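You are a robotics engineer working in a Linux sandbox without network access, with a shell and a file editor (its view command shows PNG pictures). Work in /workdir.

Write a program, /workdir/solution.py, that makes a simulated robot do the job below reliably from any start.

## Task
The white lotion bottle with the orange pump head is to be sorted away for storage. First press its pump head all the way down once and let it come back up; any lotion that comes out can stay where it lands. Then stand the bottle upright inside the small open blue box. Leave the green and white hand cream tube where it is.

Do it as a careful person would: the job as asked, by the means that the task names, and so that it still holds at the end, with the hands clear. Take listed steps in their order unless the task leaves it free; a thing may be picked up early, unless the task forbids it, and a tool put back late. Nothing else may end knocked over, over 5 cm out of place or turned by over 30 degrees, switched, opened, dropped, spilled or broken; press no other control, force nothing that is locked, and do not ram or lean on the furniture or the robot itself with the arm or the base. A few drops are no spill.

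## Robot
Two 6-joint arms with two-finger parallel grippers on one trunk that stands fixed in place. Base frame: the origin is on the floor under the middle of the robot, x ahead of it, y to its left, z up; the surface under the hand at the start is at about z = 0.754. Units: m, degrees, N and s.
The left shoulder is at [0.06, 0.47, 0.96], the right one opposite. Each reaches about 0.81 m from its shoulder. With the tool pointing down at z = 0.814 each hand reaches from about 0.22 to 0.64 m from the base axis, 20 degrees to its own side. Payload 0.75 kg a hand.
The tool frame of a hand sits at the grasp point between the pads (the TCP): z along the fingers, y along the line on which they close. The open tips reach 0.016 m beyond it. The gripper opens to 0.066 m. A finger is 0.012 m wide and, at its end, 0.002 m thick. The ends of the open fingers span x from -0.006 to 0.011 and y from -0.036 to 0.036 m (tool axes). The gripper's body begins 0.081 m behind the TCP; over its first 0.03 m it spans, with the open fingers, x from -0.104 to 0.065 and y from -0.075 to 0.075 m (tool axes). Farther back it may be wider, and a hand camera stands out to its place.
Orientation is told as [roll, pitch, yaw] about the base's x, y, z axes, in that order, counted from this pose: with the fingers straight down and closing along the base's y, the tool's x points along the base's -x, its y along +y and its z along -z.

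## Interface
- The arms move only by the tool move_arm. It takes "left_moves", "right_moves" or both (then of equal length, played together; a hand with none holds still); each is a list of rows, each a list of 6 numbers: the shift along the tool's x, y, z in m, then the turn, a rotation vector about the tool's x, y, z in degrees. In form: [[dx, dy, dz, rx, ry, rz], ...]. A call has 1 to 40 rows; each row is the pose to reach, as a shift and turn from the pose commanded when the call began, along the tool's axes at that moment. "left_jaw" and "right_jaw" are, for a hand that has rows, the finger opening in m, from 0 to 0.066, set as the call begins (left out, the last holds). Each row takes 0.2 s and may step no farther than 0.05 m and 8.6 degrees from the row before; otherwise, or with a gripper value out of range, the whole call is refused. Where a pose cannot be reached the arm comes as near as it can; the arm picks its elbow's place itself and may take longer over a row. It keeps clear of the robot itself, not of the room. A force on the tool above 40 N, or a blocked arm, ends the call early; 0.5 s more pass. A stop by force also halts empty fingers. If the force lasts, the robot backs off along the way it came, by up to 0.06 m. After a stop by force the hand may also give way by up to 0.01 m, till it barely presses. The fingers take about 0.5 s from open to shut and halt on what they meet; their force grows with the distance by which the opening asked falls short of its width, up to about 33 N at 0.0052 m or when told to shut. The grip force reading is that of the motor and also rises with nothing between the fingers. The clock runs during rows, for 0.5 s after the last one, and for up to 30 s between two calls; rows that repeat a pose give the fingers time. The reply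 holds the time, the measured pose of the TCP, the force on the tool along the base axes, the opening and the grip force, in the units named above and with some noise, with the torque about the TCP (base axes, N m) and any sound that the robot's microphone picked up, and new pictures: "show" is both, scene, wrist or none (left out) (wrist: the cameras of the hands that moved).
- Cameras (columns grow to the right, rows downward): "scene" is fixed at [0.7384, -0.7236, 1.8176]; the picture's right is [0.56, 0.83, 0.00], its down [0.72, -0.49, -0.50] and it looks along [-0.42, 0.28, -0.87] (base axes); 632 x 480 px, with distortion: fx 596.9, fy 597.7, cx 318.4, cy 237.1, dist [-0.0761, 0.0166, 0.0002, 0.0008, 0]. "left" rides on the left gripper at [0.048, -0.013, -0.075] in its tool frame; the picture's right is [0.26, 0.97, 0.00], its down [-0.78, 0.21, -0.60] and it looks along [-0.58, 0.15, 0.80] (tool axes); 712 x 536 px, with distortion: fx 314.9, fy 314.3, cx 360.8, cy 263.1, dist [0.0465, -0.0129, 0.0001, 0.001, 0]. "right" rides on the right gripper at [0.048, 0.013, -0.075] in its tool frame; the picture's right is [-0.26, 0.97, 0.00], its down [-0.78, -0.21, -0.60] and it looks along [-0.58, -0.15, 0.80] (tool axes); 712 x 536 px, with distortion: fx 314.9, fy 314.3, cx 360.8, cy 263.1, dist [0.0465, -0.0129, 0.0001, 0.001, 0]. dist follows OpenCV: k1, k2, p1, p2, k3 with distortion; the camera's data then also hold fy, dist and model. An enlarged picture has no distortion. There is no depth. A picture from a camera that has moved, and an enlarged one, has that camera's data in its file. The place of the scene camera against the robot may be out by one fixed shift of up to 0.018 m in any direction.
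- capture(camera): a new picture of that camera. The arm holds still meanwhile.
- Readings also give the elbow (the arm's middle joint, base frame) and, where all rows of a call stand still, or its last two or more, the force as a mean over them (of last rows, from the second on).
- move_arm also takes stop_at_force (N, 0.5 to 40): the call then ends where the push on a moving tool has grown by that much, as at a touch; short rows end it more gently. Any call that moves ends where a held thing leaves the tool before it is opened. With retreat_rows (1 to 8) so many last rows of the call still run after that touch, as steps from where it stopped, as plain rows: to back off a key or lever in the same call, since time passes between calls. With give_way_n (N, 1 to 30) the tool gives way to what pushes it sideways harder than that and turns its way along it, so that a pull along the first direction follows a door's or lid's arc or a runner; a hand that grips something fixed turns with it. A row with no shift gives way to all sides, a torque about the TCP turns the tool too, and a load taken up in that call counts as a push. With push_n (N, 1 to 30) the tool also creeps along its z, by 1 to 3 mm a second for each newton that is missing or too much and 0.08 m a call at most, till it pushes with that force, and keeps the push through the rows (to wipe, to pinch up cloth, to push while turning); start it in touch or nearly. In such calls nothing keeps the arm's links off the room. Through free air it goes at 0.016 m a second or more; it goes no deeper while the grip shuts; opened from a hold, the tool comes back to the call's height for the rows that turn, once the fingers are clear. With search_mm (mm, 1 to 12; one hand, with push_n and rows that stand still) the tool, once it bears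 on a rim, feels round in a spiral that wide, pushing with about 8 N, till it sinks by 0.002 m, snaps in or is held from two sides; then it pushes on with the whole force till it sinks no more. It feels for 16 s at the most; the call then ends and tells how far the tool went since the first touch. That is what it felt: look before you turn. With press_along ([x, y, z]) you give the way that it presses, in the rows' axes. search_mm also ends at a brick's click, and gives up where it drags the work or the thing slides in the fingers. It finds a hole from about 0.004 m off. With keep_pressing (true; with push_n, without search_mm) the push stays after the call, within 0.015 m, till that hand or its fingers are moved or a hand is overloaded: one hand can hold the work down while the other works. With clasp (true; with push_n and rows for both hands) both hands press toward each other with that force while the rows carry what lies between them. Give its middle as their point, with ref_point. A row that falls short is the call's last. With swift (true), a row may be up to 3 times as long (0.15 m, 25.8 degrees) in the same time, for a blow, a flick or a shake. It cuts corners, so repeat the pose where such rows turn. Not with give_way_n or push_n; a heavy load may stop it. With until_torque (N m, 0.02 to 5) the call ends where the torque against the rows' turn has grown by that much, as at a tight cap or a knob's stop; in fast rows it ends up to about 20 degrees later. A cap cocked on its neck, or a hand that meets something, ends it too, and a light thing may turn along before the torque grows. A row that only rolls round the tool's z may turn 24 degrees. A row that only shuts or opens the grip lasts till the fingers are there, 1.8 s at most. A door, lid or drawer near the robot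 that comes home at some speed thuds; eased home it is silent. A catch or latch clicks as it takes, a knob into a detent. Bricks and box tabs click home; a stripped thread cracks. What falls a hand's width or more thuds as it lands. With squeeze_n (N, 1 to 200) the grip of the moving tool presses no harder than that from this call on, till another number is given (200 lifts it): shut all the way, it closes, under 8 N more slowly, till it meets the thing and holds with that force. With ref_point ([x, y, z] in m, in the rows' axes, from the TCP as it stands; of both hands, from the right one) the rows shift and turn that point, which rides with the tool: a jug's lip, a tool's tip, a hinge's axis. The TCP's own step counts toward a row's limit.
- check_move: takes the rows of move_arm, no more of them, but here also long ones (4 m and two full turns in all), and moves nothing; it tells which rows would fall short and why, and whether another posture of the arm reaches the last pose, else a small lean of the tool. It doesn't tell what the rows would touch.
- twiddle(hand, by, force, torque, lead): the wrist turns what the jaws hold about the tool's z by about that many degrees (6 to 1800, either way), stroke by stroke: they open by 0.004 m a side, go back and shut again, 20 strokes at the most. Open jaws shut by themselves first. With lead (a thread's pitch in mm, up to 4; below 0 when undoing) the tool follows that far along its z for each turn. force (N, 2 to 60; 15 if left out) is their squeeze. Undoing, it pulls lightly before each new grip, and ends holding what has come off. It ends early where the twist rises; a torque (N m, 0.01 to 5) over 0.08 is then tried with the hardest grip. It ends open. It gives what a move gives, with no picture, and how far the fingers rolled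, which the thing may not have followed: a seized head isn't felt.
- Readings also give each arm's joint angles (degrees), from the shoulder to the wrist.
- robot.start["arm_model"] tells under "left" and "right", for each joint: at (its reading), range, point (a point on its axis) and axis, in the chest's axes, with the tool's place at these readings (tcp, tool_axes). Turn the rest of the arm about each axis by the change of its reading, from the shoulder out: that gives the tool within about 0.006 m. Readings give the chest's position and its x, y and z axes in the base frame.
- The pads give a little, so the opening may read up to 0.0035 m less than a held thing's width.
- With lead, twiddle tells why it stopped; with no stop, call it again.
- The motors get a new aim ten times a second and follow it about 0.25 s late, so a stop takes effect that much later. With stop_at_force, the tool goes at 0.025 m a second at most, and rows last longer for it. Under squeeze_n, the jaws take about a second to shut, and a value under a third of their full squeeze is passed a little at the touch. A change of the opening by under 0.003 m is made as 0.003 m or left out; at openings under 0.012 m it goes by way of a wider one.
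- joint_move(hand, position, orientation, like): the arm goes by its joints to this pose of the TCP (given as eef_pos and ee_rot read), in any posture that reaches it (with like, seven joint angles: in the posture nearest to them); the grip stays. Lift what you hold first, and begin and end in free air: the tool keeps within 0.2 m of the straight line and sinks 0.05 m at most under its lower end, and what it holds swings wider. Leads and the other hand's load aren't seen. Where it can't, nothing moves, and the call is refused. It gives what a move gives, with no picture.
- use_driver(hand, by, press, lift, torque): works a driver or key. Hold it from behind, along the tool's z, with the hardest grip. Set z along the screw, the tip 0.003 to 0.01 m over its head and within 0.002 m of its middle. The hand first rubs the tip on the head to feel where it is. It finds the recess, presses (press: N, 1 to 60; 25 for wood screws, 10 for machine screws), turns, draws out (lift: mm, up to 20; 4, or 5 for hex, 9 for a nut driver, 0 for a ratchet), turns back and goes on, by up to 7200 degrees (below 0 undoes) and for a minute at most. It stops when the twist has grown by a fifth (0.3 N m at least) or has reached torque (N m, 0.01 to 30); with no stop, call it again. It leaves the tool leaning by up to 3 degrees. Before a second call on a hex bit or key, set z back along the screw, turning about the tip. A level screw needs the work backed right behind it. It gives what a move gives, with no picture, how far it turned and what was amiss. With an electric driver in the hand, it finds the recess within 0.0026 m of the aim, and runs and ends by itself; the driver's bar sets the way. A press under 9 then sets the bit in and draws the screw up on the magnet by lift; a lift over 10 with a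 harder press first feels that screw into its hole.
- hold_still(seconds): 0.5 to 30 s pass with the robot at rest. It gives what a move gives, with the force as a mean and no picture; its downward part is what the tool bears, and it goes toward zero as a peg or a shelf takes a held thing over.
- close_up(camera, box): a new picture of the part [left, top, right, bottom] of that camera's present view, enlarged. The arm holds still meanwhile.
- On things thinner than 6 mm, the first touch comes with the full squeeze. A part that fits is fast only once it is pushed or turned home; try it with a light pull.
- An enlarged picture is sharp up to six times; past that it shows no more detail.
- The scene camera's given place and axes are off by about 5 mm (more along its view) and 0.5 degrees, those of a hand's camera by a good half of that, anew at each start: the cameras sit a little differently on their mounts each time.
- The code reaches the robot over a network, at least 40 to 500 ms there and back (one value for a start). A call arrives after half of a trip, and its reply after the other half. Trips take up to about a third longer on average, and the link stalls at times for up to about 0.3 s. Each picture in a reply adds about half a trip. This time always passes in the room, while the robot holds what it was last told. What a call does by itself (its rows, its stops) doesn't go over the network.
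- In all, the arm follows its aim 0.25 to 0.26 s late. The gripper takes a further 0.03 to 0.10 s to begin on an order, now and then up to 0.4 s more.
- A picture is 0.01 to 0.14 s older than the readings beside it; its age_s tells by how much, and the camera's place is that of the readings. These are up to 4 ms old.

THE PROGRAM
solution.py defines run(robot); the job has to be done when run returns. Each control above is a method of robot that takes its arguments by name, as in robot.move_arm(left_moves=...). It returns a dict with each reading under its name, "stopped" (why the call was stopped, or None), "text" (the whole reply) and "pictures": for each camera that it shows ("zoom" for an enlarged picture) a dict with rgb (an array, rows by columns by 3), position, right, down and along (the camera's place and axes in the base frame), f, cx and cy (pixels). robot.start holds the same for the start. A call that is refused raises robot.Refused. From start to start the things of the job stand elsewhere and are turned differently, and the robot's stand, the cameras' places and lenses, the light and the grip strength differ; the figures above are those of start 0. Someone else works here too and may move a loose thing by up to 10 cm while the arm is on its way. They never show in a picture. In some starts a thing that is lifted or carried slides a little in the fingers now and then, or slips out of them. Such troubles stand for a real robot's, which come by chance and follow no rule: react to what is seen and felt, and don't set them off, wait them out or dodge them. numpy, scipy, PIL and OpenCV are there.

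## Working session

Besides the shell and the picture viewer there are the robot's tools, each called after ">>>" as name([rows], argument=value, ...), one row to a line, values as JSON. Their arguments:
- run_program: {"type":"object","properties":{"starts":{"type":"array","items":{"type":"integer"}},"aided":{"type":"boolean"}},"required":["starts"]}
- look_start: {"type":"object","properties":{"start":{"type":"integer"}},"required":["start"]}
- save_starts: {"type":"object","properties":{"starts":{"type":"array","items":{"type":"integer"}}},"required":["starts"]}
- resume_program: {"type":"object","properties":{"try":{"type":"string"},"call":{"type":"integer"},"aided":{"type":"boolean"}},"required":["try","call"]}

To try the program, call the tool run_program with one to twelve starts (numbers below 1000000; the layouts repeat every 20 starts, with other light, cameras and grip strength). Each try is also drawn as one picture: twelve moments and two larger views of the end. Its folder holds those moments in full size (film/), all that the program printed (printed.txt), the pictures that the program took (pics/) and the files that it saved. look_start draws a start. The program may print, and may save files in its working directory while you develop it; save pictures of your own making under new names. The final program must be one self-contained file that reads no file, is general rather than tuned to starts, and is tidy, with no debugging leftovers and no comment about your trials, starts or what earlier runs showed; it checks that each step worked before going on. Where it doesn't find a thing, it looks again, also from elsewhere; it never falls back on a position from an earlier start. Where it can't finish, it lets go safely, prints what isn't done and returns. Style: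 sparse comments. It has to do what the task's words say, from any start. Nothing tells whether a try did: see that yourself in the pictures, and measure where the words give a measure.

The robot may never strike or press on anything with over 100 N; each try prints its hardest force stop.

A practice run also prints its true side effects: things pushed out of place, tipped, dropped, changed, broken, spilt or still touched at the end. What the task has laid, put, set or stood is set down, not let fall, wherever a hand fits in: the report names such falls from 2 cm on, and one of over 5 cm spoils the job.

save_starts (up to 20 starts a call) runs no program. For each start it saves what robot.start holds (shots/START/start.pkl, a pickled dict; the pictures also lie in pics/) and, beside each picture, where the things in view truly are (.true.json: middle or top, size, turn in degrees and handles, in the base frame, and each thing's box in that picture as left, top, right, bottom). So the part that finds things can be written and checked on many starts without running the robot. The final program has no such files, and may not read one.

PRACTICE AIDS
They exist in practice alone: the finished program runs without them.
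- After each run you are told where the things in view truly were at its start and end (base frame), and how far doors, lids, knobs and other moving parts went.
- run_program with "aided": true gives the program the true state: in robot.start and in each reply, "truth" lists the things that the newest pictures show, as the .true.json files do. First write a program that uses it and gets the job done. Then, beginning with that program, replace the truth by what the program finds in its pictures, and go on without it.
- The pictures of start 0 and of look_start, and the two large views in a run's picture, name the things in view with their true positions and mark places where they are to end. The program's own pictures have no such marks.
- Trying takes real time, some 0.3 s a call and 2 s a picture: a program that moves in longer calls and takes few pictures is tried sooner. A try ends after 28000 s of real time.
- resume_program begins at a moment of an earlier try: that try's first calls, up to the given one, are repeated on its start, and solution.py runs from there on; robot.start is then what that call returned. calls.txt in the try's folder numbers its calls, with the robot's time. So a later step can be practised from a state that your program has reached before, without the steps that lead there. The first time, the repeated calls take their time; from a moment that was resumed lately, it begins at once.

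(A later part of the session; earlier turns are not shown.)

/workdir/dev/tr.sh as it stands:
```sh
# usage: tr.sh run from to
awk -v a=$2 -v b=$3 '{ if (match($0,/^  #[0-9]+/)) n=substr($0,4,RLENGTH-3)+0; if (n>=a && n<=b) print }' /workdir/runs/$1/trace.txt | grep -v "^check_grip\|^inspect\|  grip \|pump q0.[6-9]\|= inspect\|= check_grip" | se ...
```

>>> run_program(starts=[40,42,43,44,45,46,47,48,49,50,51,52], aided=true)

```text
start 40: the program ran to its end; ended at 172 s after 122 calls; force stops 0; side effects: none; picture: runs/019_start40/film.png
truly, at the start (base frame, m): body lotion pump bottle pump middle [0.515, 0.062, 0.943], slid to -0.0 (shut 0.0, open 0.013); body lotion pump bottle middle [0.51, 0.054, 0.833], turned -124.0 degrees; card box top [0.567, -0.213, 0.748], turned -141.0 degrees; clear tape middle [0.268, 0.595, 0.753]; white plastic pouch middle [0.223, 0.644, 0.751]; upper organiser drawer middle [0.66, 0.708, 0.812], slid to 0.0 (shut 0.0, open 0.13)
truly, at the end (base frame, m): body lotion pump bottle pump middle [0.574, -0.204, 0.947], slid to -0.0 (shut 0.0, open 0.013); body lotion pump bottle middle [0.57, -0.213, 0.837], turned -117.0 degrees; card box top [0.567, -0.213, 0.748], turned -141.0 degrees; hand cream tube middle [0.32, 0.185, 0.814], turned -47.0 degrees
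truly, parts that move: body lotion pump bottle pump slides from 0 (shut) to 13 (open) mm: -0 at the start, -0 to 13 on the way, -0 at the end; upper organiser drawer slides from 0 (shut) to 130 (open) mm: 0 at the start, 0 to 0 on the way, 0 at the end; binder clip jaw turns from 0 (shut) to 40 (open) degrees: -0 at the start, -0 to -0 on the way, -0 at the end
maxF 29 cpu 9 presses 1 presslean 1.0 lean 2.6 later sunk 0.0 rim [ 3.7 -1.1] final [3.  0.  0.2]

start 42: the program ran to its end; ended at 190 s after 166 calls; force stops 0; side effects: none; picture: runs/019_start42/film.png
truly, at the start (base frame, m): body lotion pump bottle pump middle [0.456, 0.13, 0.951], slid to -0.0 (shut 0.0, open 0.013); body lotion pump bottle middle [0.449, 0.137, 0.841], turned 134.0 degrees; card box top [0.548, -0.131, 0.756], turned -77.0 degrees; hand cream tube middle [0.311, 0.255, 0.822], turned -51.0 degrees; gift box middle [0.548, -0.131, 0.778], turned -77.0 degrees
truly, at the end (base frame, m): body lotion pump bottle pump middle [0.556, -0.139, 0.955], slid to -0.0 (shut 0.0, open 0.013); body lotion pump bottle middle [0.55, -0.131, 0.845], turned 125.0 degrees; card box top [0.548, -0.131, 0.757], turned -77.0 degrees; hand cream tube middle [0.311, 0.255, 0.822], turned -51.0 degrees
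truly, parts that move: body lotion pump bottle pump slides from 0 (shut) to 13 (open) mm: -0 at the start, -0 to 13 on the way, -0 at the end; binder clip jaw turns from 0 (shut) to 40 (open) degrees: -0 at the start, -0 to -0 on the way, -0 at the end
maxF 34 cpu 12 presses 1 presslean 1.7 lean 4.0 later sunk 0.0 rim [3.7 1. ] final [ 2.   0.  -0.8]

start 43: the program ran to its end; ended at 126 s after 123 calls; force stops 0; side effects: none; picture: runs/019_start43/film.png
truly, at the start (base frame, m): body lotion pump bottle pump middle [0.411, 0.098, 0.95], slid to -0.0 (shut 0.0, open 0.013); body lotion pump bottle middle [0.415, 0.089, 0.84], turned -65.0 degrees; card box top [0.577, 0.01, 0.756], turned -128.0 degrees; hand cream tube middle [0.279, 0.253, 0.822], turned -44.0 degrees
truly, at the end (base frame, m): body lotion pump bottle pump middle [0.57, 0.014, 0.954], slid to -0.0 (shut 0.0, open 0.013); body lotion pump bottle middle [0.577, 0.007, 0.844], turned -43.0 degrees; hand cream tube middle [0.279, 0.253, 0.822], turned -44.0 degrees
truly, parts that move: body lotion pump bottle pump slides from 0 (shut) to 13 (open) mm: -0 at the start, -0 to 13 on the way, -0 at the end; binder clip jaw turns from 0 (shut) to 40 (open) degrees: -0 at the start, -0 to -0 on the way, -0 at the end
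maxF 35 cpu 9 presses 1 presslean 1.3 lean 5.2 later sunk 0.0 rim [ 0.  -1.9] final [ 0.  -3.  -0.3]

start 44: the program ran to its end; ended at 120 s after 136 calls; force stops 0; side effects: none; picture: runs/019_start44/film.png
truly, at the start (base frame, m): body lotion pump bottle pump middle [0.469, 0.179, 0.954], slid to -0.0 (shut 0.0, open 0.013); body lotion pump bottle middle [0.478, 0.183, 0.844], turned 24.0 degrees; card box top [0.486, -0.056, 0.76], turned -102.0 degrees; hand cream tube middle [0.321, 0.26, 0.826], turned -44.0 degrees; gift box middle [0.486, -0.056, 0.782], turned -102.0 degrees
truly, at the end (base frame, m): body lotion pump bottle pump middle [0.476, -0.063, 0.958], slid to -0.0 (shut 0.0, open 0.013); body lotion pump bottle middle [0.485, -0.058, 0.848], turned 29.0 degrees; card box top [0.486, -0.056, 0.76], turned -102.0 degrees; hand cream tube middle [0.321, 0.26, 0.826], turned -44.0 degrees
truly, parts that move: body lotion pump bottle pump slides from 0 (shut) to 13 (open) mm: -0 at the start, -0 to 13 on the way, -0 at the end
maxF 33 cpu 9 presses 1 presslean 1.1 lean 3.6 later sunk 0.0 rim [-1.1 -2.7] final [-1.  -2.  -0.3]

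start 45: the program ran to its end; ended at 125 s after 130 calls; force stops 0; side effects: none; picture: runs/019_start45/film.png
truly, at the start (base frame, m): body lotion pump bottle pump middle [0.435, 0.071, 0.95], slid to -0.0 (shut 0.0, open 0.013); body lotion pump bottle middle [0.434, 0.081, 0.84], turned 97.0 degrees; card box top [0.576, -0.207, 0.756], turned -141.0 degrees; hand cream tube middle [0.283, 0.06, 0.822], turned -47.0 degrees
truly, at the end (base frame, m): body lotion pump bottle pump middle [0.577, -0.217, 0.954], slid to -0.0 (shut 0.0, open 0.013); body lotion pump bottle middle [0.579, -0.207, 0.844], turned 79.0 degrees; card box top [0.576, -0.207, 0.756], turned -141.0 degrees; hand cream tube middle [0.283, 0.06, 0.822], turned -47.0 degrees
truly, parts that move: body lotion pump bottle pump slides from 0 (shut) to 13 (open) mm: -0 at the start, -0 to 13 on the way, -0 at the end; binder clip jaw turns from 0 (shut) to 40 (open) degrees: -0 at the start, -0 to -0 on the way, -0 at the end
maxF 28 cpu 11 presses 1 presslean 1.8 lean 2.3 later sunk 0.0 rim [2.1 1.7] final [ 3.   0.  -0.3]

start 46: the program ran to its end; ended at 238 s after 185 calls; force stops 0; side effects: none; picture: runs/019_start46/film.png
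truly, at the start (base frame, m): body lotion pump bottle pump middle [0.387, 0.109, 0.952], slid to -0.0 (shut 0.0, open 0.013); body lotion pump bottle middle [0.395, 0.115, 0.842], turned 40.0 degrees; card box top [0.495, -0.061, 0.758], turned -11.0 degrees; hand cream tube middle [0.27, 0.118, 0.824], turned -45.0 degrees; gift box middle [0.495, -0.061, 0.78], turned -11.0 degrees
truly, at the end (base frame, m): body lotion pump bottle pump middle [0.497, -0.072, 0.956], slid to -0.0 (shut 0.0, open 0.013); body lotion pump bottle middle [0.496, -0.062, 0.846], turned 91.0 degrees; card box top [0.495, -0.061, 0.758], turned -11.0 degrees; hand cream tube middle [0.27, 0.118, 0.824], turned -45.0 degrees
truly, parts that move: body lotion pump bottle pump slides from 0 (shut) to 13 (open) mm: -0 at the start, -0 to 13 on the way, -0 at the end; binder clip jaw turns from 0 (shut) to 40 (open) degrees: -0 at the start, -0 to -0 on the way, -0 at the end
Trying again: the bottle has slid in the fingers
Trying again: the bottle slipped out of the fingers
maxF 31 cpu 11 presses 1 presslean 1.3 lean 11.3 later sunk 0.0 rim [-0.6  0.3] final [ 1.  -1.  -0.3]

start 47: the program ran to its end; ended at 182 s after 157 calls; force stops 0; side effects: none; picture: runs/019_start47/film.png
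truly, at the start (base frame, m): body lotion pump bottle pump middle [0.432, 0.136, 0.955], slid to -0.0 (shut 0.0, open 0.013); body lotion pump bottle middle [0.432, 0.146, 0.845], turned 90.0 degrees; card box top [0.63, -0.065, 0.761], turned -162.0 degrees; hand cream tube middle [0.412, 0.291, 0.827], turned -44.0 degrees
truly, at the end (base frame, m): body lotion pump bottle pump middle [0.625, -0.075, 0.959], slid to -0.0 (shut 0.0, open 0.013); body lotion pump bottle middle [0.63, -0.066, 0.849], turned 63.0 degrees; hand cream tube middle [0.412, 0.291, 0.827], turned -44.0 degrees
truly, parts that move: body lotion pump bottle pump slides from 0 (shut) to 13 (open) mm: -0 at the start, -0 to 13 on the way, -0 at the end; binder clip jaw turns from 0 (shut) to 40 (open) degrees: -0 at the start, -0 to -0 on the way, -0 at the end
maxF 26 cpu 12 presses 1 presslean 1.0 lean 2.3 later sunk 0.0 rim [ 2.7 -1. ] final [ 0.  -1.  -0.3]

start 48: the program ran to its end; ended at 107 s after 114 calls; force stops 0; side effects: none; picture: runs/019_start48/film.png
truly, at the start (base frame, m): body lotion pump bottle pump middle [0.228, 0.201, 0.952], slid to -0.0 (shut 0.0, open 0.013); body lotion pump bottle middle [0.23, 0.191, 0.843], turned -79.0 degrees; card box top [0.503, 0.041, 0.758], turned 173.0 degrees; hand cream tube middle [0.198, 0.325, 0.824], turned -43.0 degrees
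truly, at the end (base frame, m): body lotion pump bottle pump middle [0.495, 0.048, 0.956], slid to -0.0 (shut 0.0, open 0.013); body lotion pump bottle middle [0.502, 0.041, 0.847], turned -45.0 degrees; card box top [0.503, 0.041, 0.758], turned 173.0 degrees; hand cream tube middle [0.198, 0.325, 0.824], turned -43.0 degrees
truly, parts that move: body lotion pump bottle pump slides from 0 (shut) to 13 (open) mm: -0 at the start, -0 to 13 on the way, -0 at the end; binder clip jaw turns from 0 (shut) to 40 (open) degrees: -0 at the start, -0 to -0 on the way, -0 at the end
maxF 32 cpu 9 presses 1 presslean 1.7 lean 3.1 later sunk 0.0 rim [1. 0.] final [-1.   0.   0.2]

start 49: the program ran to its end; ended at 104 s after 123 calls; force stops 0; side effects: none; picture: runs/019_start49/film.png
truly, at the start (base frame, m): body lotion pump bottle pump middle [0.446, 0.204, 0.943], slid to -0.0 (shut 0.0, open 0.013); body lotion pump bottle middle [0.456, 0.204, 0.833], turned 5.0 degrees; card box top [0.463, -0.057, 0.749], turned 87.0 degrees; hand cream tube middle [0.311, 0.217, 0.815], turned -46.0 degrees
truly, at the end (base frame, m): body lotion pump bottle pump middle [0.459, -0.051, 0.947], slid to -0.0 (shut 0.0, open 0.013); body lotion pump bottle middle [0.468, -0.057, 0.837], turned -34.0 degrees; card box top [0.463, -0.057, 0.749], turned 87.0 degrees; hand cream tube middle [0.311, 0.217, 0.815], turned -46.0 degrees
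truly, parts that move: body lotion pump bottle pump slides from 0 (shut) to 13 (open) mm: -0 at the start, -0 to 13 on the way, -0 at the end; binder clip jaw turns from 0 (shut) to 40 (open) degrees: -0 at the start, -0 to -0 on the way, -0 at the end
maxF 30 cpu 9 presses 1 presslean 1.6 lean 3.7 later sunk 0.0 rim [4.4 0. ] final [ 5.   0.  -0.3]

start 50: the program ran to its end; ended at 90 s after 96 calls; force stops 0; side effects: none; picture: runs/019_start50/film.png
truly, at the start (base frame, m): body lotion pump bottle pump middle [0.306, -0.325, 0.956], slid to -0.0 (shut 0.0, open 0.013); body lotion pump bottle middle [0.308, -0.316, 0.846], turned 77.0 degrees; card box top [0.339, -0.462, 0.761], turned -94.0 degrees; binder clip middle [0.468, -0.688, 1.155], turned -16.0 degrees; binder clip jaw middle [0.466, -0.695, 1.164], turned to -0.0 degrees (shut 0.0, open 40.0); glue stick middle [0.439, -0.767, 1.196], turned 174.0 degrees; bandage roll middle [0.597, -0.703, 1.17]; gift box middle [0.339, -0.462, 0.783], turned -94.0 degrees
truly, at the end (base frame, m): body lotion pump bottle pump middle [0.331, -0.464, 0.96], slid to -0.0 (shut 0.0, open 0.013); body lotion pump bottle middle [0.34, -0.459, 0.85], turned 27.0 degrees; binder clip middle [0.468, -0.688, 1.155], turned -16.0 degrees; binder clip jaw middle [0.466, -0.695, 1.164], turned to -0.0 degrees (shut 0.0, open 40.0); glue stick middle [0.439, -0.767, 1.196], turned 174.0 degrees; gift box middle [0.339, -0.462, 0.784], turned -94.0 degrees
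truly, parts that move: body lotion pump bottle pump slides from 0 (shut) to 13 (open) mm: -0 at the start, -0 to 13 on the way, -0 at the end; binder clip jaw turns from 0 (shut) to 40 (open) degrees: -0 at the start, -0 to -0 on the way, -0 at the end
maxF 34 cpu 7 presses 1 presslean 2.4 lean 2.4 later sunk 0.0 rim [1.7 0. ] final [ 1.   3.  -0.8]

start 51: the program ran to its end; ended at 96 s after 114 calls; force stops 0; side effects: none; picture: runs/019_start51/film.png
truly, at the start (base frame, m): body lotion pump bottle pump middle [0.483, -0.468, 0.956], slid to -0.0 (shut 0.0, open 0.013); body lotion pump bottle middle [0.476, -0.474, 0.846], turned -138.0 degrees; card box top [0.356, -0.669, 0.762], turned -23.0 degrees; binder clip middle [0.544, -0.825, 1.156], turned -13.0 degrees; hand cream tube middle [0.417, -0.346, 0.828], turned -93.0 degrees
truly, at the end (base frame, m): body lotion pump bottle pump middle [0.365, -0.671, 0.96], slid to -0.0 (shut 0.0, open 0.013); body lotion pump bottle middle [0.355, -0.672, 0.85], turned -172.0 degrees; gift box middle [0.356, -0.669, 0.784], turned -23.0 degrees; binder clip middle [0.544, -0.825, 1.156], turned -13.0 degrees; binder clip jaw middle [0.542, -0.832, 1.164], turned to -0.0 degrees (shut 0.0, open 40.0); glue stick middle [0.519, -0.906, 1.196], turned 177.0 degrees; hand cream tube middle [0.417, -0.346, 0.828], turned -93.0 degrees
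truly, parts that move: body lotion pump bottle pump slides from 0 (shut) to 13 (open) mm: -0 at the start, -0 to 13 on the way, -0 at the end; binder clip jaw turns from 0 (shut) to 40 (open) degrees: -0 at the start, -0 to -0 on the way, -0 at the end
maxF 33 cpu 8 presses 1 presslean 1.3 lean 2.4 later sunk 0.0 rim [ 2.  -3.3] final [-1.  -3.  -0.3]

start 52: the program ran to its end; ended at 203 s after 181 calls; force stops 0; side effects: none; picture: runs/019_start52/film.png
truly, at the start (base frame, m): body lotion pump bottle pump middle [0.436, 0.23, 0.94], slid to -0.0 (shut 0.0, open 0.013); body lotion pump bottle middle [0.426, 0.232, 0.83], turned 169.0 degrees; card box top [0.468, -0.115, 0.746], turned -44.0 degrees; white plastic pouch middle [0.266, 0.616, 0.748]; gift box middle [0.468, -0.115, 0.768], turned -44.0 degrees; clear tape middle [0.308, 0.564, 0.751]
truly, at the end (base frame, m): body lotion pump bottle pump middle [0.479, -0.12, 0.944], slid to -0.0 (shut 0.0, open 0.013); body lotion pump bottle middle [0.471, -0.114, 0.834], turned 147.0 degrees; card box top [0.468, -0.115, 0.746], turned -44.0 degrees; hand cream tube middle [0.283, 0.289, 0.812], turned -50.0 degrees
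truly, parts that move: body lotion pump bottle pump slides from 0 (shut) to 13 (open) mm: -0 at the start, -0 to 13 on the way, -0 at the end; binder clip jaw turns from 0 (shut) to 40 (open) degrees: -0 at the start, -0 to -0 on the way, -0 at the end
Trying again: the bottle has slid in the fingers
maxF 28 cpu 13 presses 1 presslean 1.8 lean 3.6 later sunk 0.0 rim [ 4.  -1.3] final [ 3.   1.  -0.3]
```

```bash
cd /workdir && n=$(grep -n "!! bring" runs/019_start46/trace.txt | head -1 | cut -d: -f1); sed -n "$((n-12)),$((n+38))p" runs/019_start46/trace.txt | grep -v "^check_grip\|^locate\|= " | sed "s/\['foot-box/fb/; s/'\]//; s/ sunk -*0.0//; s/  */ /g" | cut -c1-150; echo; n=$(grep -n "slipped" runs/019_start46/trace.txt | head -1 | cut -d: -f1); sed -n "$((n-9)),$((n+22))p" runs/019_start46/trace.txt | grep -v "^check_grip\|^locate\|= \|^!!" | sed "s/\['foot-box/fb/; s/'\]//; s/ sunk -*0.0//; s/  */ /g" | cut -c1-250
```

```text
 grip [-1.5 -0.1 4.9] [-47. -1.1 -32.8]
carry left tilt 55 heads [-76.4 -70.4] cost 1.2 
 #104 136.9 l 6 [380.3 117.4 927.8] [ -0.3 -51.3 -74.1] F [ -0.1 -0.6 -14.5] w 0.0324 33.2 j79,30 fb [-108. 181.7 4.8] | [389.2 117.7 927.7] lean 1.3
 #105 pump q0.76 [381.9 113. 926.3] lean 1.5 err [-7.4 -4.6 -2. ]
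 grip [-1.3 -0.1 4.7] [-46.4 -1.5 -33.5]
bring 
 #106 139.7 l 3 [380.8 114.1 946.9] [ -0.1 -53.5 -74.7] F [ 0. -1.6 1. ] w 0.0 24.0 j79,31 stopped in row 3 (left hand): the held thing left the tool;
!! check_grip Setback('the bottle slipped out of the fingers')
!! bring Setback('the bottle slipped out of the fingers')
!! carry Setback('the bottle slipped out of the fingers')
!! store_bottle Setback('the bottle slipped out of the fingers')
put_back
!! check_grip Setback('the bottle slipped out of the fingers')
!! check_grip Setback('the bottle slipped out of the fingers')
release
 #107 141.4 l 4 [379.2 116.7 943.9] [ -1.2 -52. -73.7] F [-0.2 0.6 -7.8] w 0.0659 0.0 j76,31 fb [-121. 174.1 1.1] | [344.2 100.1 920.9] lean 11.3
 #108 143.1 l 4 [379.5 126. 963.3] [ 0.7 -54.3 -75.3] F [ 11.8 -10.4 -3.6] w 0.0659 0.1 j77,32 | [350.2 105.1 921. ] lean 9.2
 #109 144.4 l 2 [378.6 129.5 961.5] [ -0.2 -54. -74.5] F [10.8 -9.9 -3.4] w 0.0659 0.1 j77,33 | [349.2 107.3 921. ] lean 9.0
 #110 147.1 l 9 [ 365. 191.5 1007.8] [ -0.1 -54.3 -74.7] F [12.2 -8.6 -0.9] w 0.0659 0.1 j66,43 | [373.3 114.6 918.7] lean 0.6
find_bottle
stand_by left 
 #112 150.7 l 11 [ 234.4 297.4 1110.5] [ 2.7 -22.4 -45.4] F [ 2.2 0.9 -8.5] w 0.0659 0.1 j-4,78 | [375. 114. 918.7] lean 0.0
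 #114 pump q0.98 [377.4 117.8 922.3] lean 1.2 err [2.4 3.8 3.6]
store_bottle
 #115 pump q0.98 [374.5 117.5 917.7] lean 0.8 err [-0.5 3.5 -1.1]
 #116 box q0.73 [494.1 -55.7 752.7] from [ 23.6 95.9 159.9] err [-0.9 5.3] relerr [0.7 0.4]
stand_by right 
 #118 155.2 r 2 [ 278.1 -262.8 1111.5] [ 0. -25.7 43.5] F [0.6 0.6 1.5] w 0.0659 0.0 j0,72 | [375. 114. 918.7] lean 0.0
take left tilt 50 heads [-68.3 -50.5] cost 0.9
 #119 157.9 l 9 [ 333.5 209. 1017.7] [ 3.9 -51.1 -69.2] F [ 1.1 -1.3 6.1] w 0.0659 0.0 j54,32 | [375. 114. 918.7] lean 0.0
 #120 159.4 l 3 [ 336.7 211.3 1006.7] [ 3.1 -49.9 -68.6] F [-2.7 -0.2 2.1] w 0.0659 0.1 j55,32 | [375. 114. 918.7] lean 0.0
inspect left 
 #121 pump q0.95 [359. 111.1 912.7] lean 1.7 err [-16. -2.9 -6.1]
 #122 161.2 l 2 [ 325.1 202.7 1000. ] [ 2. -47.9 -67.8] F [ 7.3 -1.7 3.7] w 0.0659 0.0 j50,31 | [375. 114. 918.7] lean 0.0
inspect left 
 #123 pump q0.95 [361.7 108.5 915.7] lean 0.5 err [-13.3 -5.5 -3.1]
 #124 164.3 l 8 [340.2 158.2 953.9] [ 1.5 -47.1 -67. ] F [-7.4 9.2 1.7] w 0.0659 0.1 j61,21 | [375. 114. 918.7] lean 0.0
 #125 165.5 l 2 [342.9 155.3 956.5] [ 2. -48. -67.9] F [-12.3 7. 0. ] w 0.0659 0.1 j63,21 | [375. 114. 918.7] lean 0.0
inspect left 
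 #126 pump q0.90 [364.6 107.9 917.9] lean 0.5 err [-10.4 -6.1 -0.9]

carry left tilt 55 heads [-76.4 -70.4] cost 1.2 
 #104 136.9 l 6 [380.3 117.4 927.8] [ -0.3 -51.3 -74.1] F [ -0.1 -0.6 -14.5] w 0.0324 33.2 j79,30 fb [-108. 181.7 4.8] | [389.2 117.7 927.7] lean 1.3
 #105 pump q0.76 [381.9 113. 926.3] lean 1.5 err [-7.4 -4.6 -2. ]
 grip [-1.3 -0.1 4.7] [-46.4 -1.5 -33.5]
bring 
 #106 139.7 l 3 [380.8 114.1 946.9] [ -0.1 -53.5 -74.7] F [ 0. -1.6 1. ] w 0.0 24.0 j79,31 stopped in row 3 (left hand): the held thing left the tool; the comman fb [-119.3 175.6 -3.1] | [372.7 107.7 919.7] lean 2.6
put_back
release
 #107 141.4 l 4 [379.2 116.7 943.9] [ -1.2 -52. -73.7] F [-0.2 0.6 -7.8] w 0.0659 0.0 j76,31 fb [-121. 174.1 1.1] | [344.2 100.1 920.9] lean 11.3
 #108 143.1 l 4 [379.5 126. 963.3] [ 0.7 -54.3 -75.3] F [ 11.8 -10.4 -3.6] w 0.0659 0.1 j77,32 | [350.2 105.1 921. ] lean 9.2
 #109 144.4 l 2 [378.6 129.5 961.5] [ -0.2 -54. -74.5] F [10.8 -9.9 -3.4] w 0.0659 0.1 j77,33 | [349.2 107.3 921. ] lean 9.0
 #110 147.1 l 9 [ 365. 191.5 1007.8] [ -0.1 -54.3 -74.7] F [12.2 -8.6 -0.9] w 0.0659 0.1 j66,43 | [373.3 114.6 918.7] lean 0.6
find_bottle
stand_by left 
 #112 150.7 l 11 [ 234.4 297.4 1110.5] [ 2.7 -22.4 -45.4] F [ 2.2 0.9 -8.5] w 0.0659 0.1 j-4,78 | [375. 114. 918.7] lean 0.0
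 #114 pump q0.98 [377.4 117.8 922.3] lean 1.2 err [2.4 3.8 3.6]
store_bottle
 #115 pump q0.98 [374.5 117.5 917.7] lean 0.8 err [-0.5 3.5 -1.1]
 #116 box q0.73 [494.1 -55.7 752.7] from [ 23.6 95.9 159.9] err [-0.9 5.3] relerr [0.7 0.4]
```

```bash
cd /workdir && cat > dev/t11.py <<'E'
import re,glob,sys,numpy as np
def arr(s): return np.array([float(x) for x in s.split()])
for d in sorted(sum([glob.glob('runs/%s_start*'%a) for a in sys.argv[1:]],[]),key=lambda d:int(d.split('start')[1])):
    L=open(d+'/trace.txt').read().split('\n'); st=None; Q={}; P=[]; pre=True; sunk=[]; search=0
    for l in L:
        if l and not l.startswith((' ','!')):
            w=l.split()[0]
            if w=='stand_by' and st in('find_bottle','find_box'): search+=1; continue
            st=w
            if st=='push_home': pre=False
        m=re.search(r'\| \[(.*?)\]',l)
        if m and pre: P.append(arr(m[1]))
        m=re.match(r'  #(\d+) (pump|box|body) (None|q[\d.]+)',l)
        if m:
            k=(st+' '+m[2]); q=0 if m[3]=='None' else float(m[3][1:]); c=Q.setdefault(k,{}); c[m[1]]=max(q,c.get(m[1],0))
            if st=='push_home' and q: sunk.append(float(re.search(r'sunk (\S+)',l)[1]))
    f=lambda k:'%.2f'%min(Q.get(k,{0:9}).values())
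    print(d.split('start')[1].rjust(3),'mv %.0f'%(np.ptp(P,axis=0).max() if P else -1),'srch',search,'find',f('find_bottle pump'),f('find_box box'),'insp',f('inspect pump'),'push',f('push_home pump'),sunk[-1] if sunk else '','grip',f('check_grip pump'),'box',f('locate_box box'),'body',f('locate_box body'),len(Q.get('locate_box body',[])))
E
python3 dev/t11.py 012 013 017 018 019
```

```text
  2 mv 0 srch 0 find 0.77 0.41 insp 0.71 push 0.97 12.8 grip 0.51 box 0.44 body 9.00 0
  3 mv 0 srch 0 find 0.98 0.37 insp 0.83 push 0.97 12.8 grip 0.51 box 0.37 body 9.00 0
  3 mv 0 srch 1 find 0.15 0.37 insp 0.87 push 0.98 12.8 grip 0.70 box 0.40 body 0.62 2
  4 mv 0 srch 0 find 0.98 0.28 insp 0.86 push 0.98 13.3 grip 0.61 box 0.40 body 9.00 0
  5 mv 0 srch 0 find 0.97 0.45 insp 0.83 push 0.97 13.4 grip 0.90 box 0.34 body 0.59 2
  6 mv 0 srch 0 find 0.96 0.49 insp 0.58 push 0.97 13.4 grip 0.48 box 0.30 body 9.00 0
  7 mv 0 srch 0 find 0.97 0.41 insp 0.70 push 0.98 13.1 grip 0.44 box 0.36 body 9.00 0
  8 mv 0 srch 0 find 0.90 0.22 insp 0.91 push 0.97 12.4 grip 0.63 box 0.45 body 9.00 0
  9 mv 0 srch 0 find 0.86 0.41 insp 0.77 push 0.97 12.9 grip 0.52 box 0.46 body 9.00 0
 10 mv 0 srch 0 find 0.96 0.36 insp 0.79 push 0.97 13.4 grip 0.62 box 0.49 body 9.00 0
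 11 mv 0 srch 0 find 0.97 0.37 insp 0.85 push 0.98 13.4 grip 0.72 box 0.23 body 9.00 0
 11 mv 0 srch 0 find 0.97 0.37 insp 0.77 push 0.98 13.4 grip 0.65 box 0.10 body 0.57 1
 12 mv 0 srch 0 find 0.97 0.38 insp 0.72 push 0.93 13.7 grip 0.68 box 0.50 body 9.00 0
 12 mv 0 srch 0 find 0.97 0.38 insp 0.79 push 0.93 13.5 grip 0.73 box 0.47 body 0.53 4
 13 mv 0 srch 0 find 0.95 0.47 insp 0.86 push 0.95 11.9 grip 0.78 box 0.43 body 9.00 0
 14 mv 0 srch 3 find 0.34 0.12 insp 0.72 push 0.98 13.3 grip 0.59 box 0.16 body 9.00 0
 14 mv 0 srch 1 find 0.98 0.46 insp 0.84 push 0.98 13.2 grip 0.69 box 0.15 body 0.22 2
 15 mv 0 srch 0 find 0.94 0.38 insp 0.94 push 0.97 13.0 grip 0.94 box 0.43 body 9.00 0
 17 mv 0 srch 0 find 0.97 0.45 insp 0.94 push 0.98 13.3 grip 0.78 box 0.55 body 9.00 0
 18 mv 0 srch 0 find 0.97 0.45 insp 0.71 push 0.98 13.2 grip 0.56 box 0.38 body 9.00 0
 18 mv 0 srch 0 find 0.98 0.45 insp 0.75 push 0.98 13.2 grip 0.59 box 0.38 body 0.58 4
 19 mv 0 srch 2 find 0.97 0.09 insp 0.81 push 0.96 12.6 grip 0.71 box 0.09 body 9.00 0
 20 mv 0 srch 0 find 0.97 0.46 insp 0.94 push 0.97 12.7 grip 0.82 box 0.09 body 0.51 1
 22 mv 0 srch 4 find 0.95 0.12 insp 0.85 push 0.97 12.9 grip 0.63 box 0.03 body 0.20 2
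 24 mv 0 srch 0 find 0.97 0.57 insp 0.71 push 0.97 13.2 grip 0.70 box 0.43 body 0.61 4
 26 mv 0 srch 0 find 0.94 0.33 insp 0.80 push 0.97 12.7 grip 0.54 box 0.41 body 0.54 2
 27 mv 0 srch 0 find 0.80 0.46 insp 0.78 push 0.97 13.3 grip 0.76 box 0.27 body 0.57 2
 28 mv 0 srch 0 find 0.96 0.49 insp 0.93 push 0.97 13.1 grip 0.61 box 0.25 body 0.54 2
 29 mv 0 srch 0 find 0.97 0.55 insp 0.86 push 0.97 13.0 grip 0.71 box 0.37 body 0.60 4
 30 mv 0 srch 0 find 0.97 0.46 insp 0.66 push 0.96 13.2 grip 0.80 box 0.36 body 0.59 2
 33 mv 0 srch 0 find 0.93 0.44 insp 0.82 push 0.94 12.4 grip 0.60 box 0.43 body 0.41 4
 35 mv 0 srch 0 find 0.96 0.35 insp 0.79 push 0.98 13.2 grip 0.90 box 0.34 body 0.61 2
 36 mv 0 srch 0 find 0.96 0.49 insp 0.69 push 0.96 13.2 grip 0.51 box 0.35 body 0.62 1
 39 mv 0 srch 0 find 0.97 0.45 insp 0.91 push 0.97 12.4 grip 0.77 box 0.29 body 0.68 2
 40 mv 0 srch 0 find 0.98 0.47 insp 0.70 push 0.98 12.9 grip 0.78 box 0.17 body 0.48 2
 42 mv 0 srch 0 find 0.96 0.52 insp 0.68 push 0.97 12.8 grip 0.49 box 0.35 body 0.63 2
 43 mv 0 srch 0 find 0.97 0.55 insp 0.88 push 0.97 12.9 grip 0.77 box 0.51 body 0.38 4
 44 mv 0 srch 0 find 0.92 0.40 insp 0.78 push 0.97 13.3 grip 0.80 box 0.40 body 0.57 2
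 45 mv 0 srch 0 find 0.98 0.38 insp 0.76 push 0.98 13.1 grip 0.72 box 0.23 body 0.60 4
 46 mv 0 srch 2 find 0.07 0.24 insp 0.74 push 0.97 13.3 grip 0.64 box 0.41 body 0.61 2
 47 mv 0 srch 0 find 0.80 0.32 insp 0.80 push 0.97 13.3 grip 0.73 box 0.31 body 0.59 2
 48 mv 0 srch 0 find 0.97 0.42 insp 0.90 push 0.97 12.8 grip 0.62 box 0.56 body 0.61 2
 49 mv 0 srch 0 find 0.98 0.46 insp 0.78 push 0.97 13.0 grip 0.64 box 0.53 body 0.49 2
 50 mv 0 srch 0 find 0.80 0.46 insp 0.93 push 0.96 12.9 grip 0.50 box 0.31 body 0.46 1
 51 mv 0 srch 0 find 0.96 0.38 insp 0.77 push 0.98 13.5 grip 0.69 box 0.37 body 0.47 2
 52 mv 0 srch 1 find 0.31 0.46 insp 0.73 push 0.94 13.3 grip 0.58 box 0.12 body 0.58 2
```

```bash
cd /workdir && for r in 018_start22 019_start52 018_start20; do echo == $r; grep "^find\|^stand\|box q\|body q\|FUSED\|^take\|^enter\|^release\|^store" runs/$r/trace.txt | sed 's/collar err.*FUSED/FUSED/; s/  */ /g; s/ err \[[^]]*\]//; s/= locate_box//; s/q\(0...\) \[[^]]*\]/q\1/' | tr '\n' ';' | cut -c1-1900; echo; done
```

```text
== 018_start22
find_bottle;find_box; #3 box q0.43 from [-14.3 69.9 167.4] relerr [-0.2 5.3]; #4 box q0.80 from [-14.3 69.9 167.4] relerr [-2.8 5.9];stand_by right ;store_bottle; #48 box q0.39 from [-14.3 69.9 167.4] relerr [ 1.2 -3.5];  FUSED [ 1.2 -3.5];stand_by right ;take left tilt 45 heads [-60. -47.] cost 0.4; #68 box q0.69 from [-14.3 69.9 167.4] relerr [-2.3 3.4];  FUSED [-2.3 3.4]; #74 box q0.44 from [-14.3 69.9 167.4] relerr [-0.9 -0.5];  FUSED [-0.9 -0.5]; #78 box q0.32 from [-14.3 69.9 167.4] relerr [-1.4 -3.8];  FUSED [-1.4 -3.8];release;stand_by left ; #96 box q0.06 from [-14.3 69.9 167.4] relerr [-2. -4.1]; #98 box q0.69 from [ 21. -30.2 114.6] relerr [-8. -6.3];  FUSED [-8. -6.3];find_bottle;stand_by left ;store_bottle; #104 box q0.16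 from [-14.3 69.9 167.4] relerr [20.8 15.1];  FUSED [15.6 9.5];find_box; #105 box q0.12 from [-14.3 69.9 167.4] relerr [20. 21.3];stand_by left ; #107 box q0.13 from [ 17.5 33.9 115.4] relerr [-6.8 10.5]; #108 box q0.14 from [ 17.5 33.9 115.4] relerr [-8.8 11.7];stand_by right ; #110 box q0.45 from [ 18.5 -33. 115.4] relerr [15.7 8.5]; #111 box q0.76 from [ 18.5 -33.1 115.5] relerr [15.1 9.1];stand_by left ;take right tilt 50 heads [26.3 15.2] cost 0.5;enter_box ; #132 box q0.03 from [-15.4 70.8 168.2] relerr [-142.6 0.9]; #134 box q0.34 from [ 18.3 29.4 114.6] relerr [0.2 0.3];  FUSED [0.2 0.3]; #144 body q0.20; #144 box q0.08 from [-15. 70.6 168.3] relerr [-8.9 3.1]; #146 body q0.58; #146 box q0.64 from [ 18.3 29.4 114.5] relerr [-0.7 0.7];  FUSED [-0.7 0.7];release;stand_by right ; #164 box q0.07 from [-15. 70.6 168.3] relerr [-8.9 1.8]; #166 box q0.55 from [ 18.3 29.4 114.6] relerr [ 0.9 -2. ];  FUSED [ 0.9 -2. ];

== 019_start52
find_bottle;find_box; #3 box q0.46 from [ 29.4 95. 167.2] relerr [ 1.4 10.7]; #4 box q0.63 from [ 29.4 95. 167.2] relerr [-0. 15.7];stand_by right ;store_bottle; #45 box q0.25 from [ 29.2 94.8 167.5] relerr [1.2 3.1];  FUSED [1.2 3.1];stand_by right ;take left tilt 55 heads [-73.1 -55. ] cost 2.4; #71 box q0.56 from [ 29.2 94.8 167.5] relerr [ 8.9 14. ];  FUSED [ 8.9 14. ]; #77 box q0.56 from [ 29.2 94.8 167.5] relerr [ 9. 15.9];  FUSED [ 9. 15.9]; #81 box q0.37 from [ 29.2 94.8 167.5] relerr [ 8.9 15.1];  FUSED [ 8.9 15.1]; #85 box q0.24 from [ 28.2 93.9 168. ] relerr [-1.8 2.7];  FUSED [-1.8 2.7];enter_box ; #89 box q0.12 from [ 28.2 93.9 167.8] relerr [13.2 31.1]; #91 box q0.66 from [ 18.5 -34.3 115.1] relerr [-0.8 2.9];  FUSED [-0.8 2.9];release;find_bottle;stand_by left ;store_bottle; #121 box q0.53 from [ 28.5 94.1 167.3] relerr [0.9 3.9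];  FUSED [0.9 3.9];stand_by left ;take right tilt 50 heads [43.1 21.6] cost 0.6; #143 box q0.40 from [ 28.7 95. 167.8] relerr [2.2 0.1];  FUSED [2.2 0.1];enter_box ; #147 box q0.43 from [ 28.7 95.2 168. ] relerr [0.7 0.1]; #149 box q0.58 from [ 16.9 28.2 114.5] relerr [-2.5 -0.7];  FUSED [ 0.3 -0.2]; #159 body q0.58; #159 box q0.65 from [ 28.8 95.5 168.2] relerr [ 1. -2.6]; #161 body q0.61; #161 box q0.70 from [ 16.7 28.2 114.1] relerr [ 2. -2.];  FUSED [ 0.9 -1. ];release;stand_by right ; #179 box q0.52 from [ 28.6 95.6 168.1] relerr [ 1.3 -0.1]; #181 box q0.62 from [ 16.8 28.1 114.4] relerr [ 3.5 -4.3];  FUSED [ 1.6 -0.6];

== 018_start20
find_bottle;find_box; #3 box q0.46 from [ 88.6 31. 179.9] relerr [ -9.6 -13.2]; #4 box q0.84 from [ 88.6 31. 179.9] relerr [ -8.4 -10.6];stand_by left ;store_bottle; #43 box q0.54 from [ 89.4 30.5 179.3] relerr [-1.3 1. ];  FUSED [-1.3 1. ];stand_by left ;take right tilt 15 heads [ 14.2 -29.2] cost 0.1; #63 box q0.09 from [ 89.6 30.4 179.3] relerr [-143.6 -101. ];  FUSED [-5.4 2.8]; #67 box q0.24 from [ 89.7 30.5 179.4] relerr [-2.8 0.3];  FUSED [-2.8 0.3]; #71 box q0.44 from [ 89.7 30.6 179.7] relerr [-2. 0.7];  FUSED [-2. 0.7];enter_box ; #75 box q0.44 from [ 90. 30.9 180.1] relerr [-1.8 0.5]; #77 box q0.64 from [ 9.5 26.4 112.9] relerr [-1.8 -2.7];  FUSED [-1.6 0.4]; #87 body q0.51; #87 box q0.67 from [ 89.7 30.8 180. ] relerr [1.5 0.4];  FUSED [1.5 0.4];release;stand_by right ; #102 box q0.50 from [ 89.2 30.5 179.6] relerr [-0.9 -0.4]; #104 box q0.55 from [ 9.5 26.4 112.9] relerr [-1.3 -0.4];  FUSED [-0.9 -0.5];
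```

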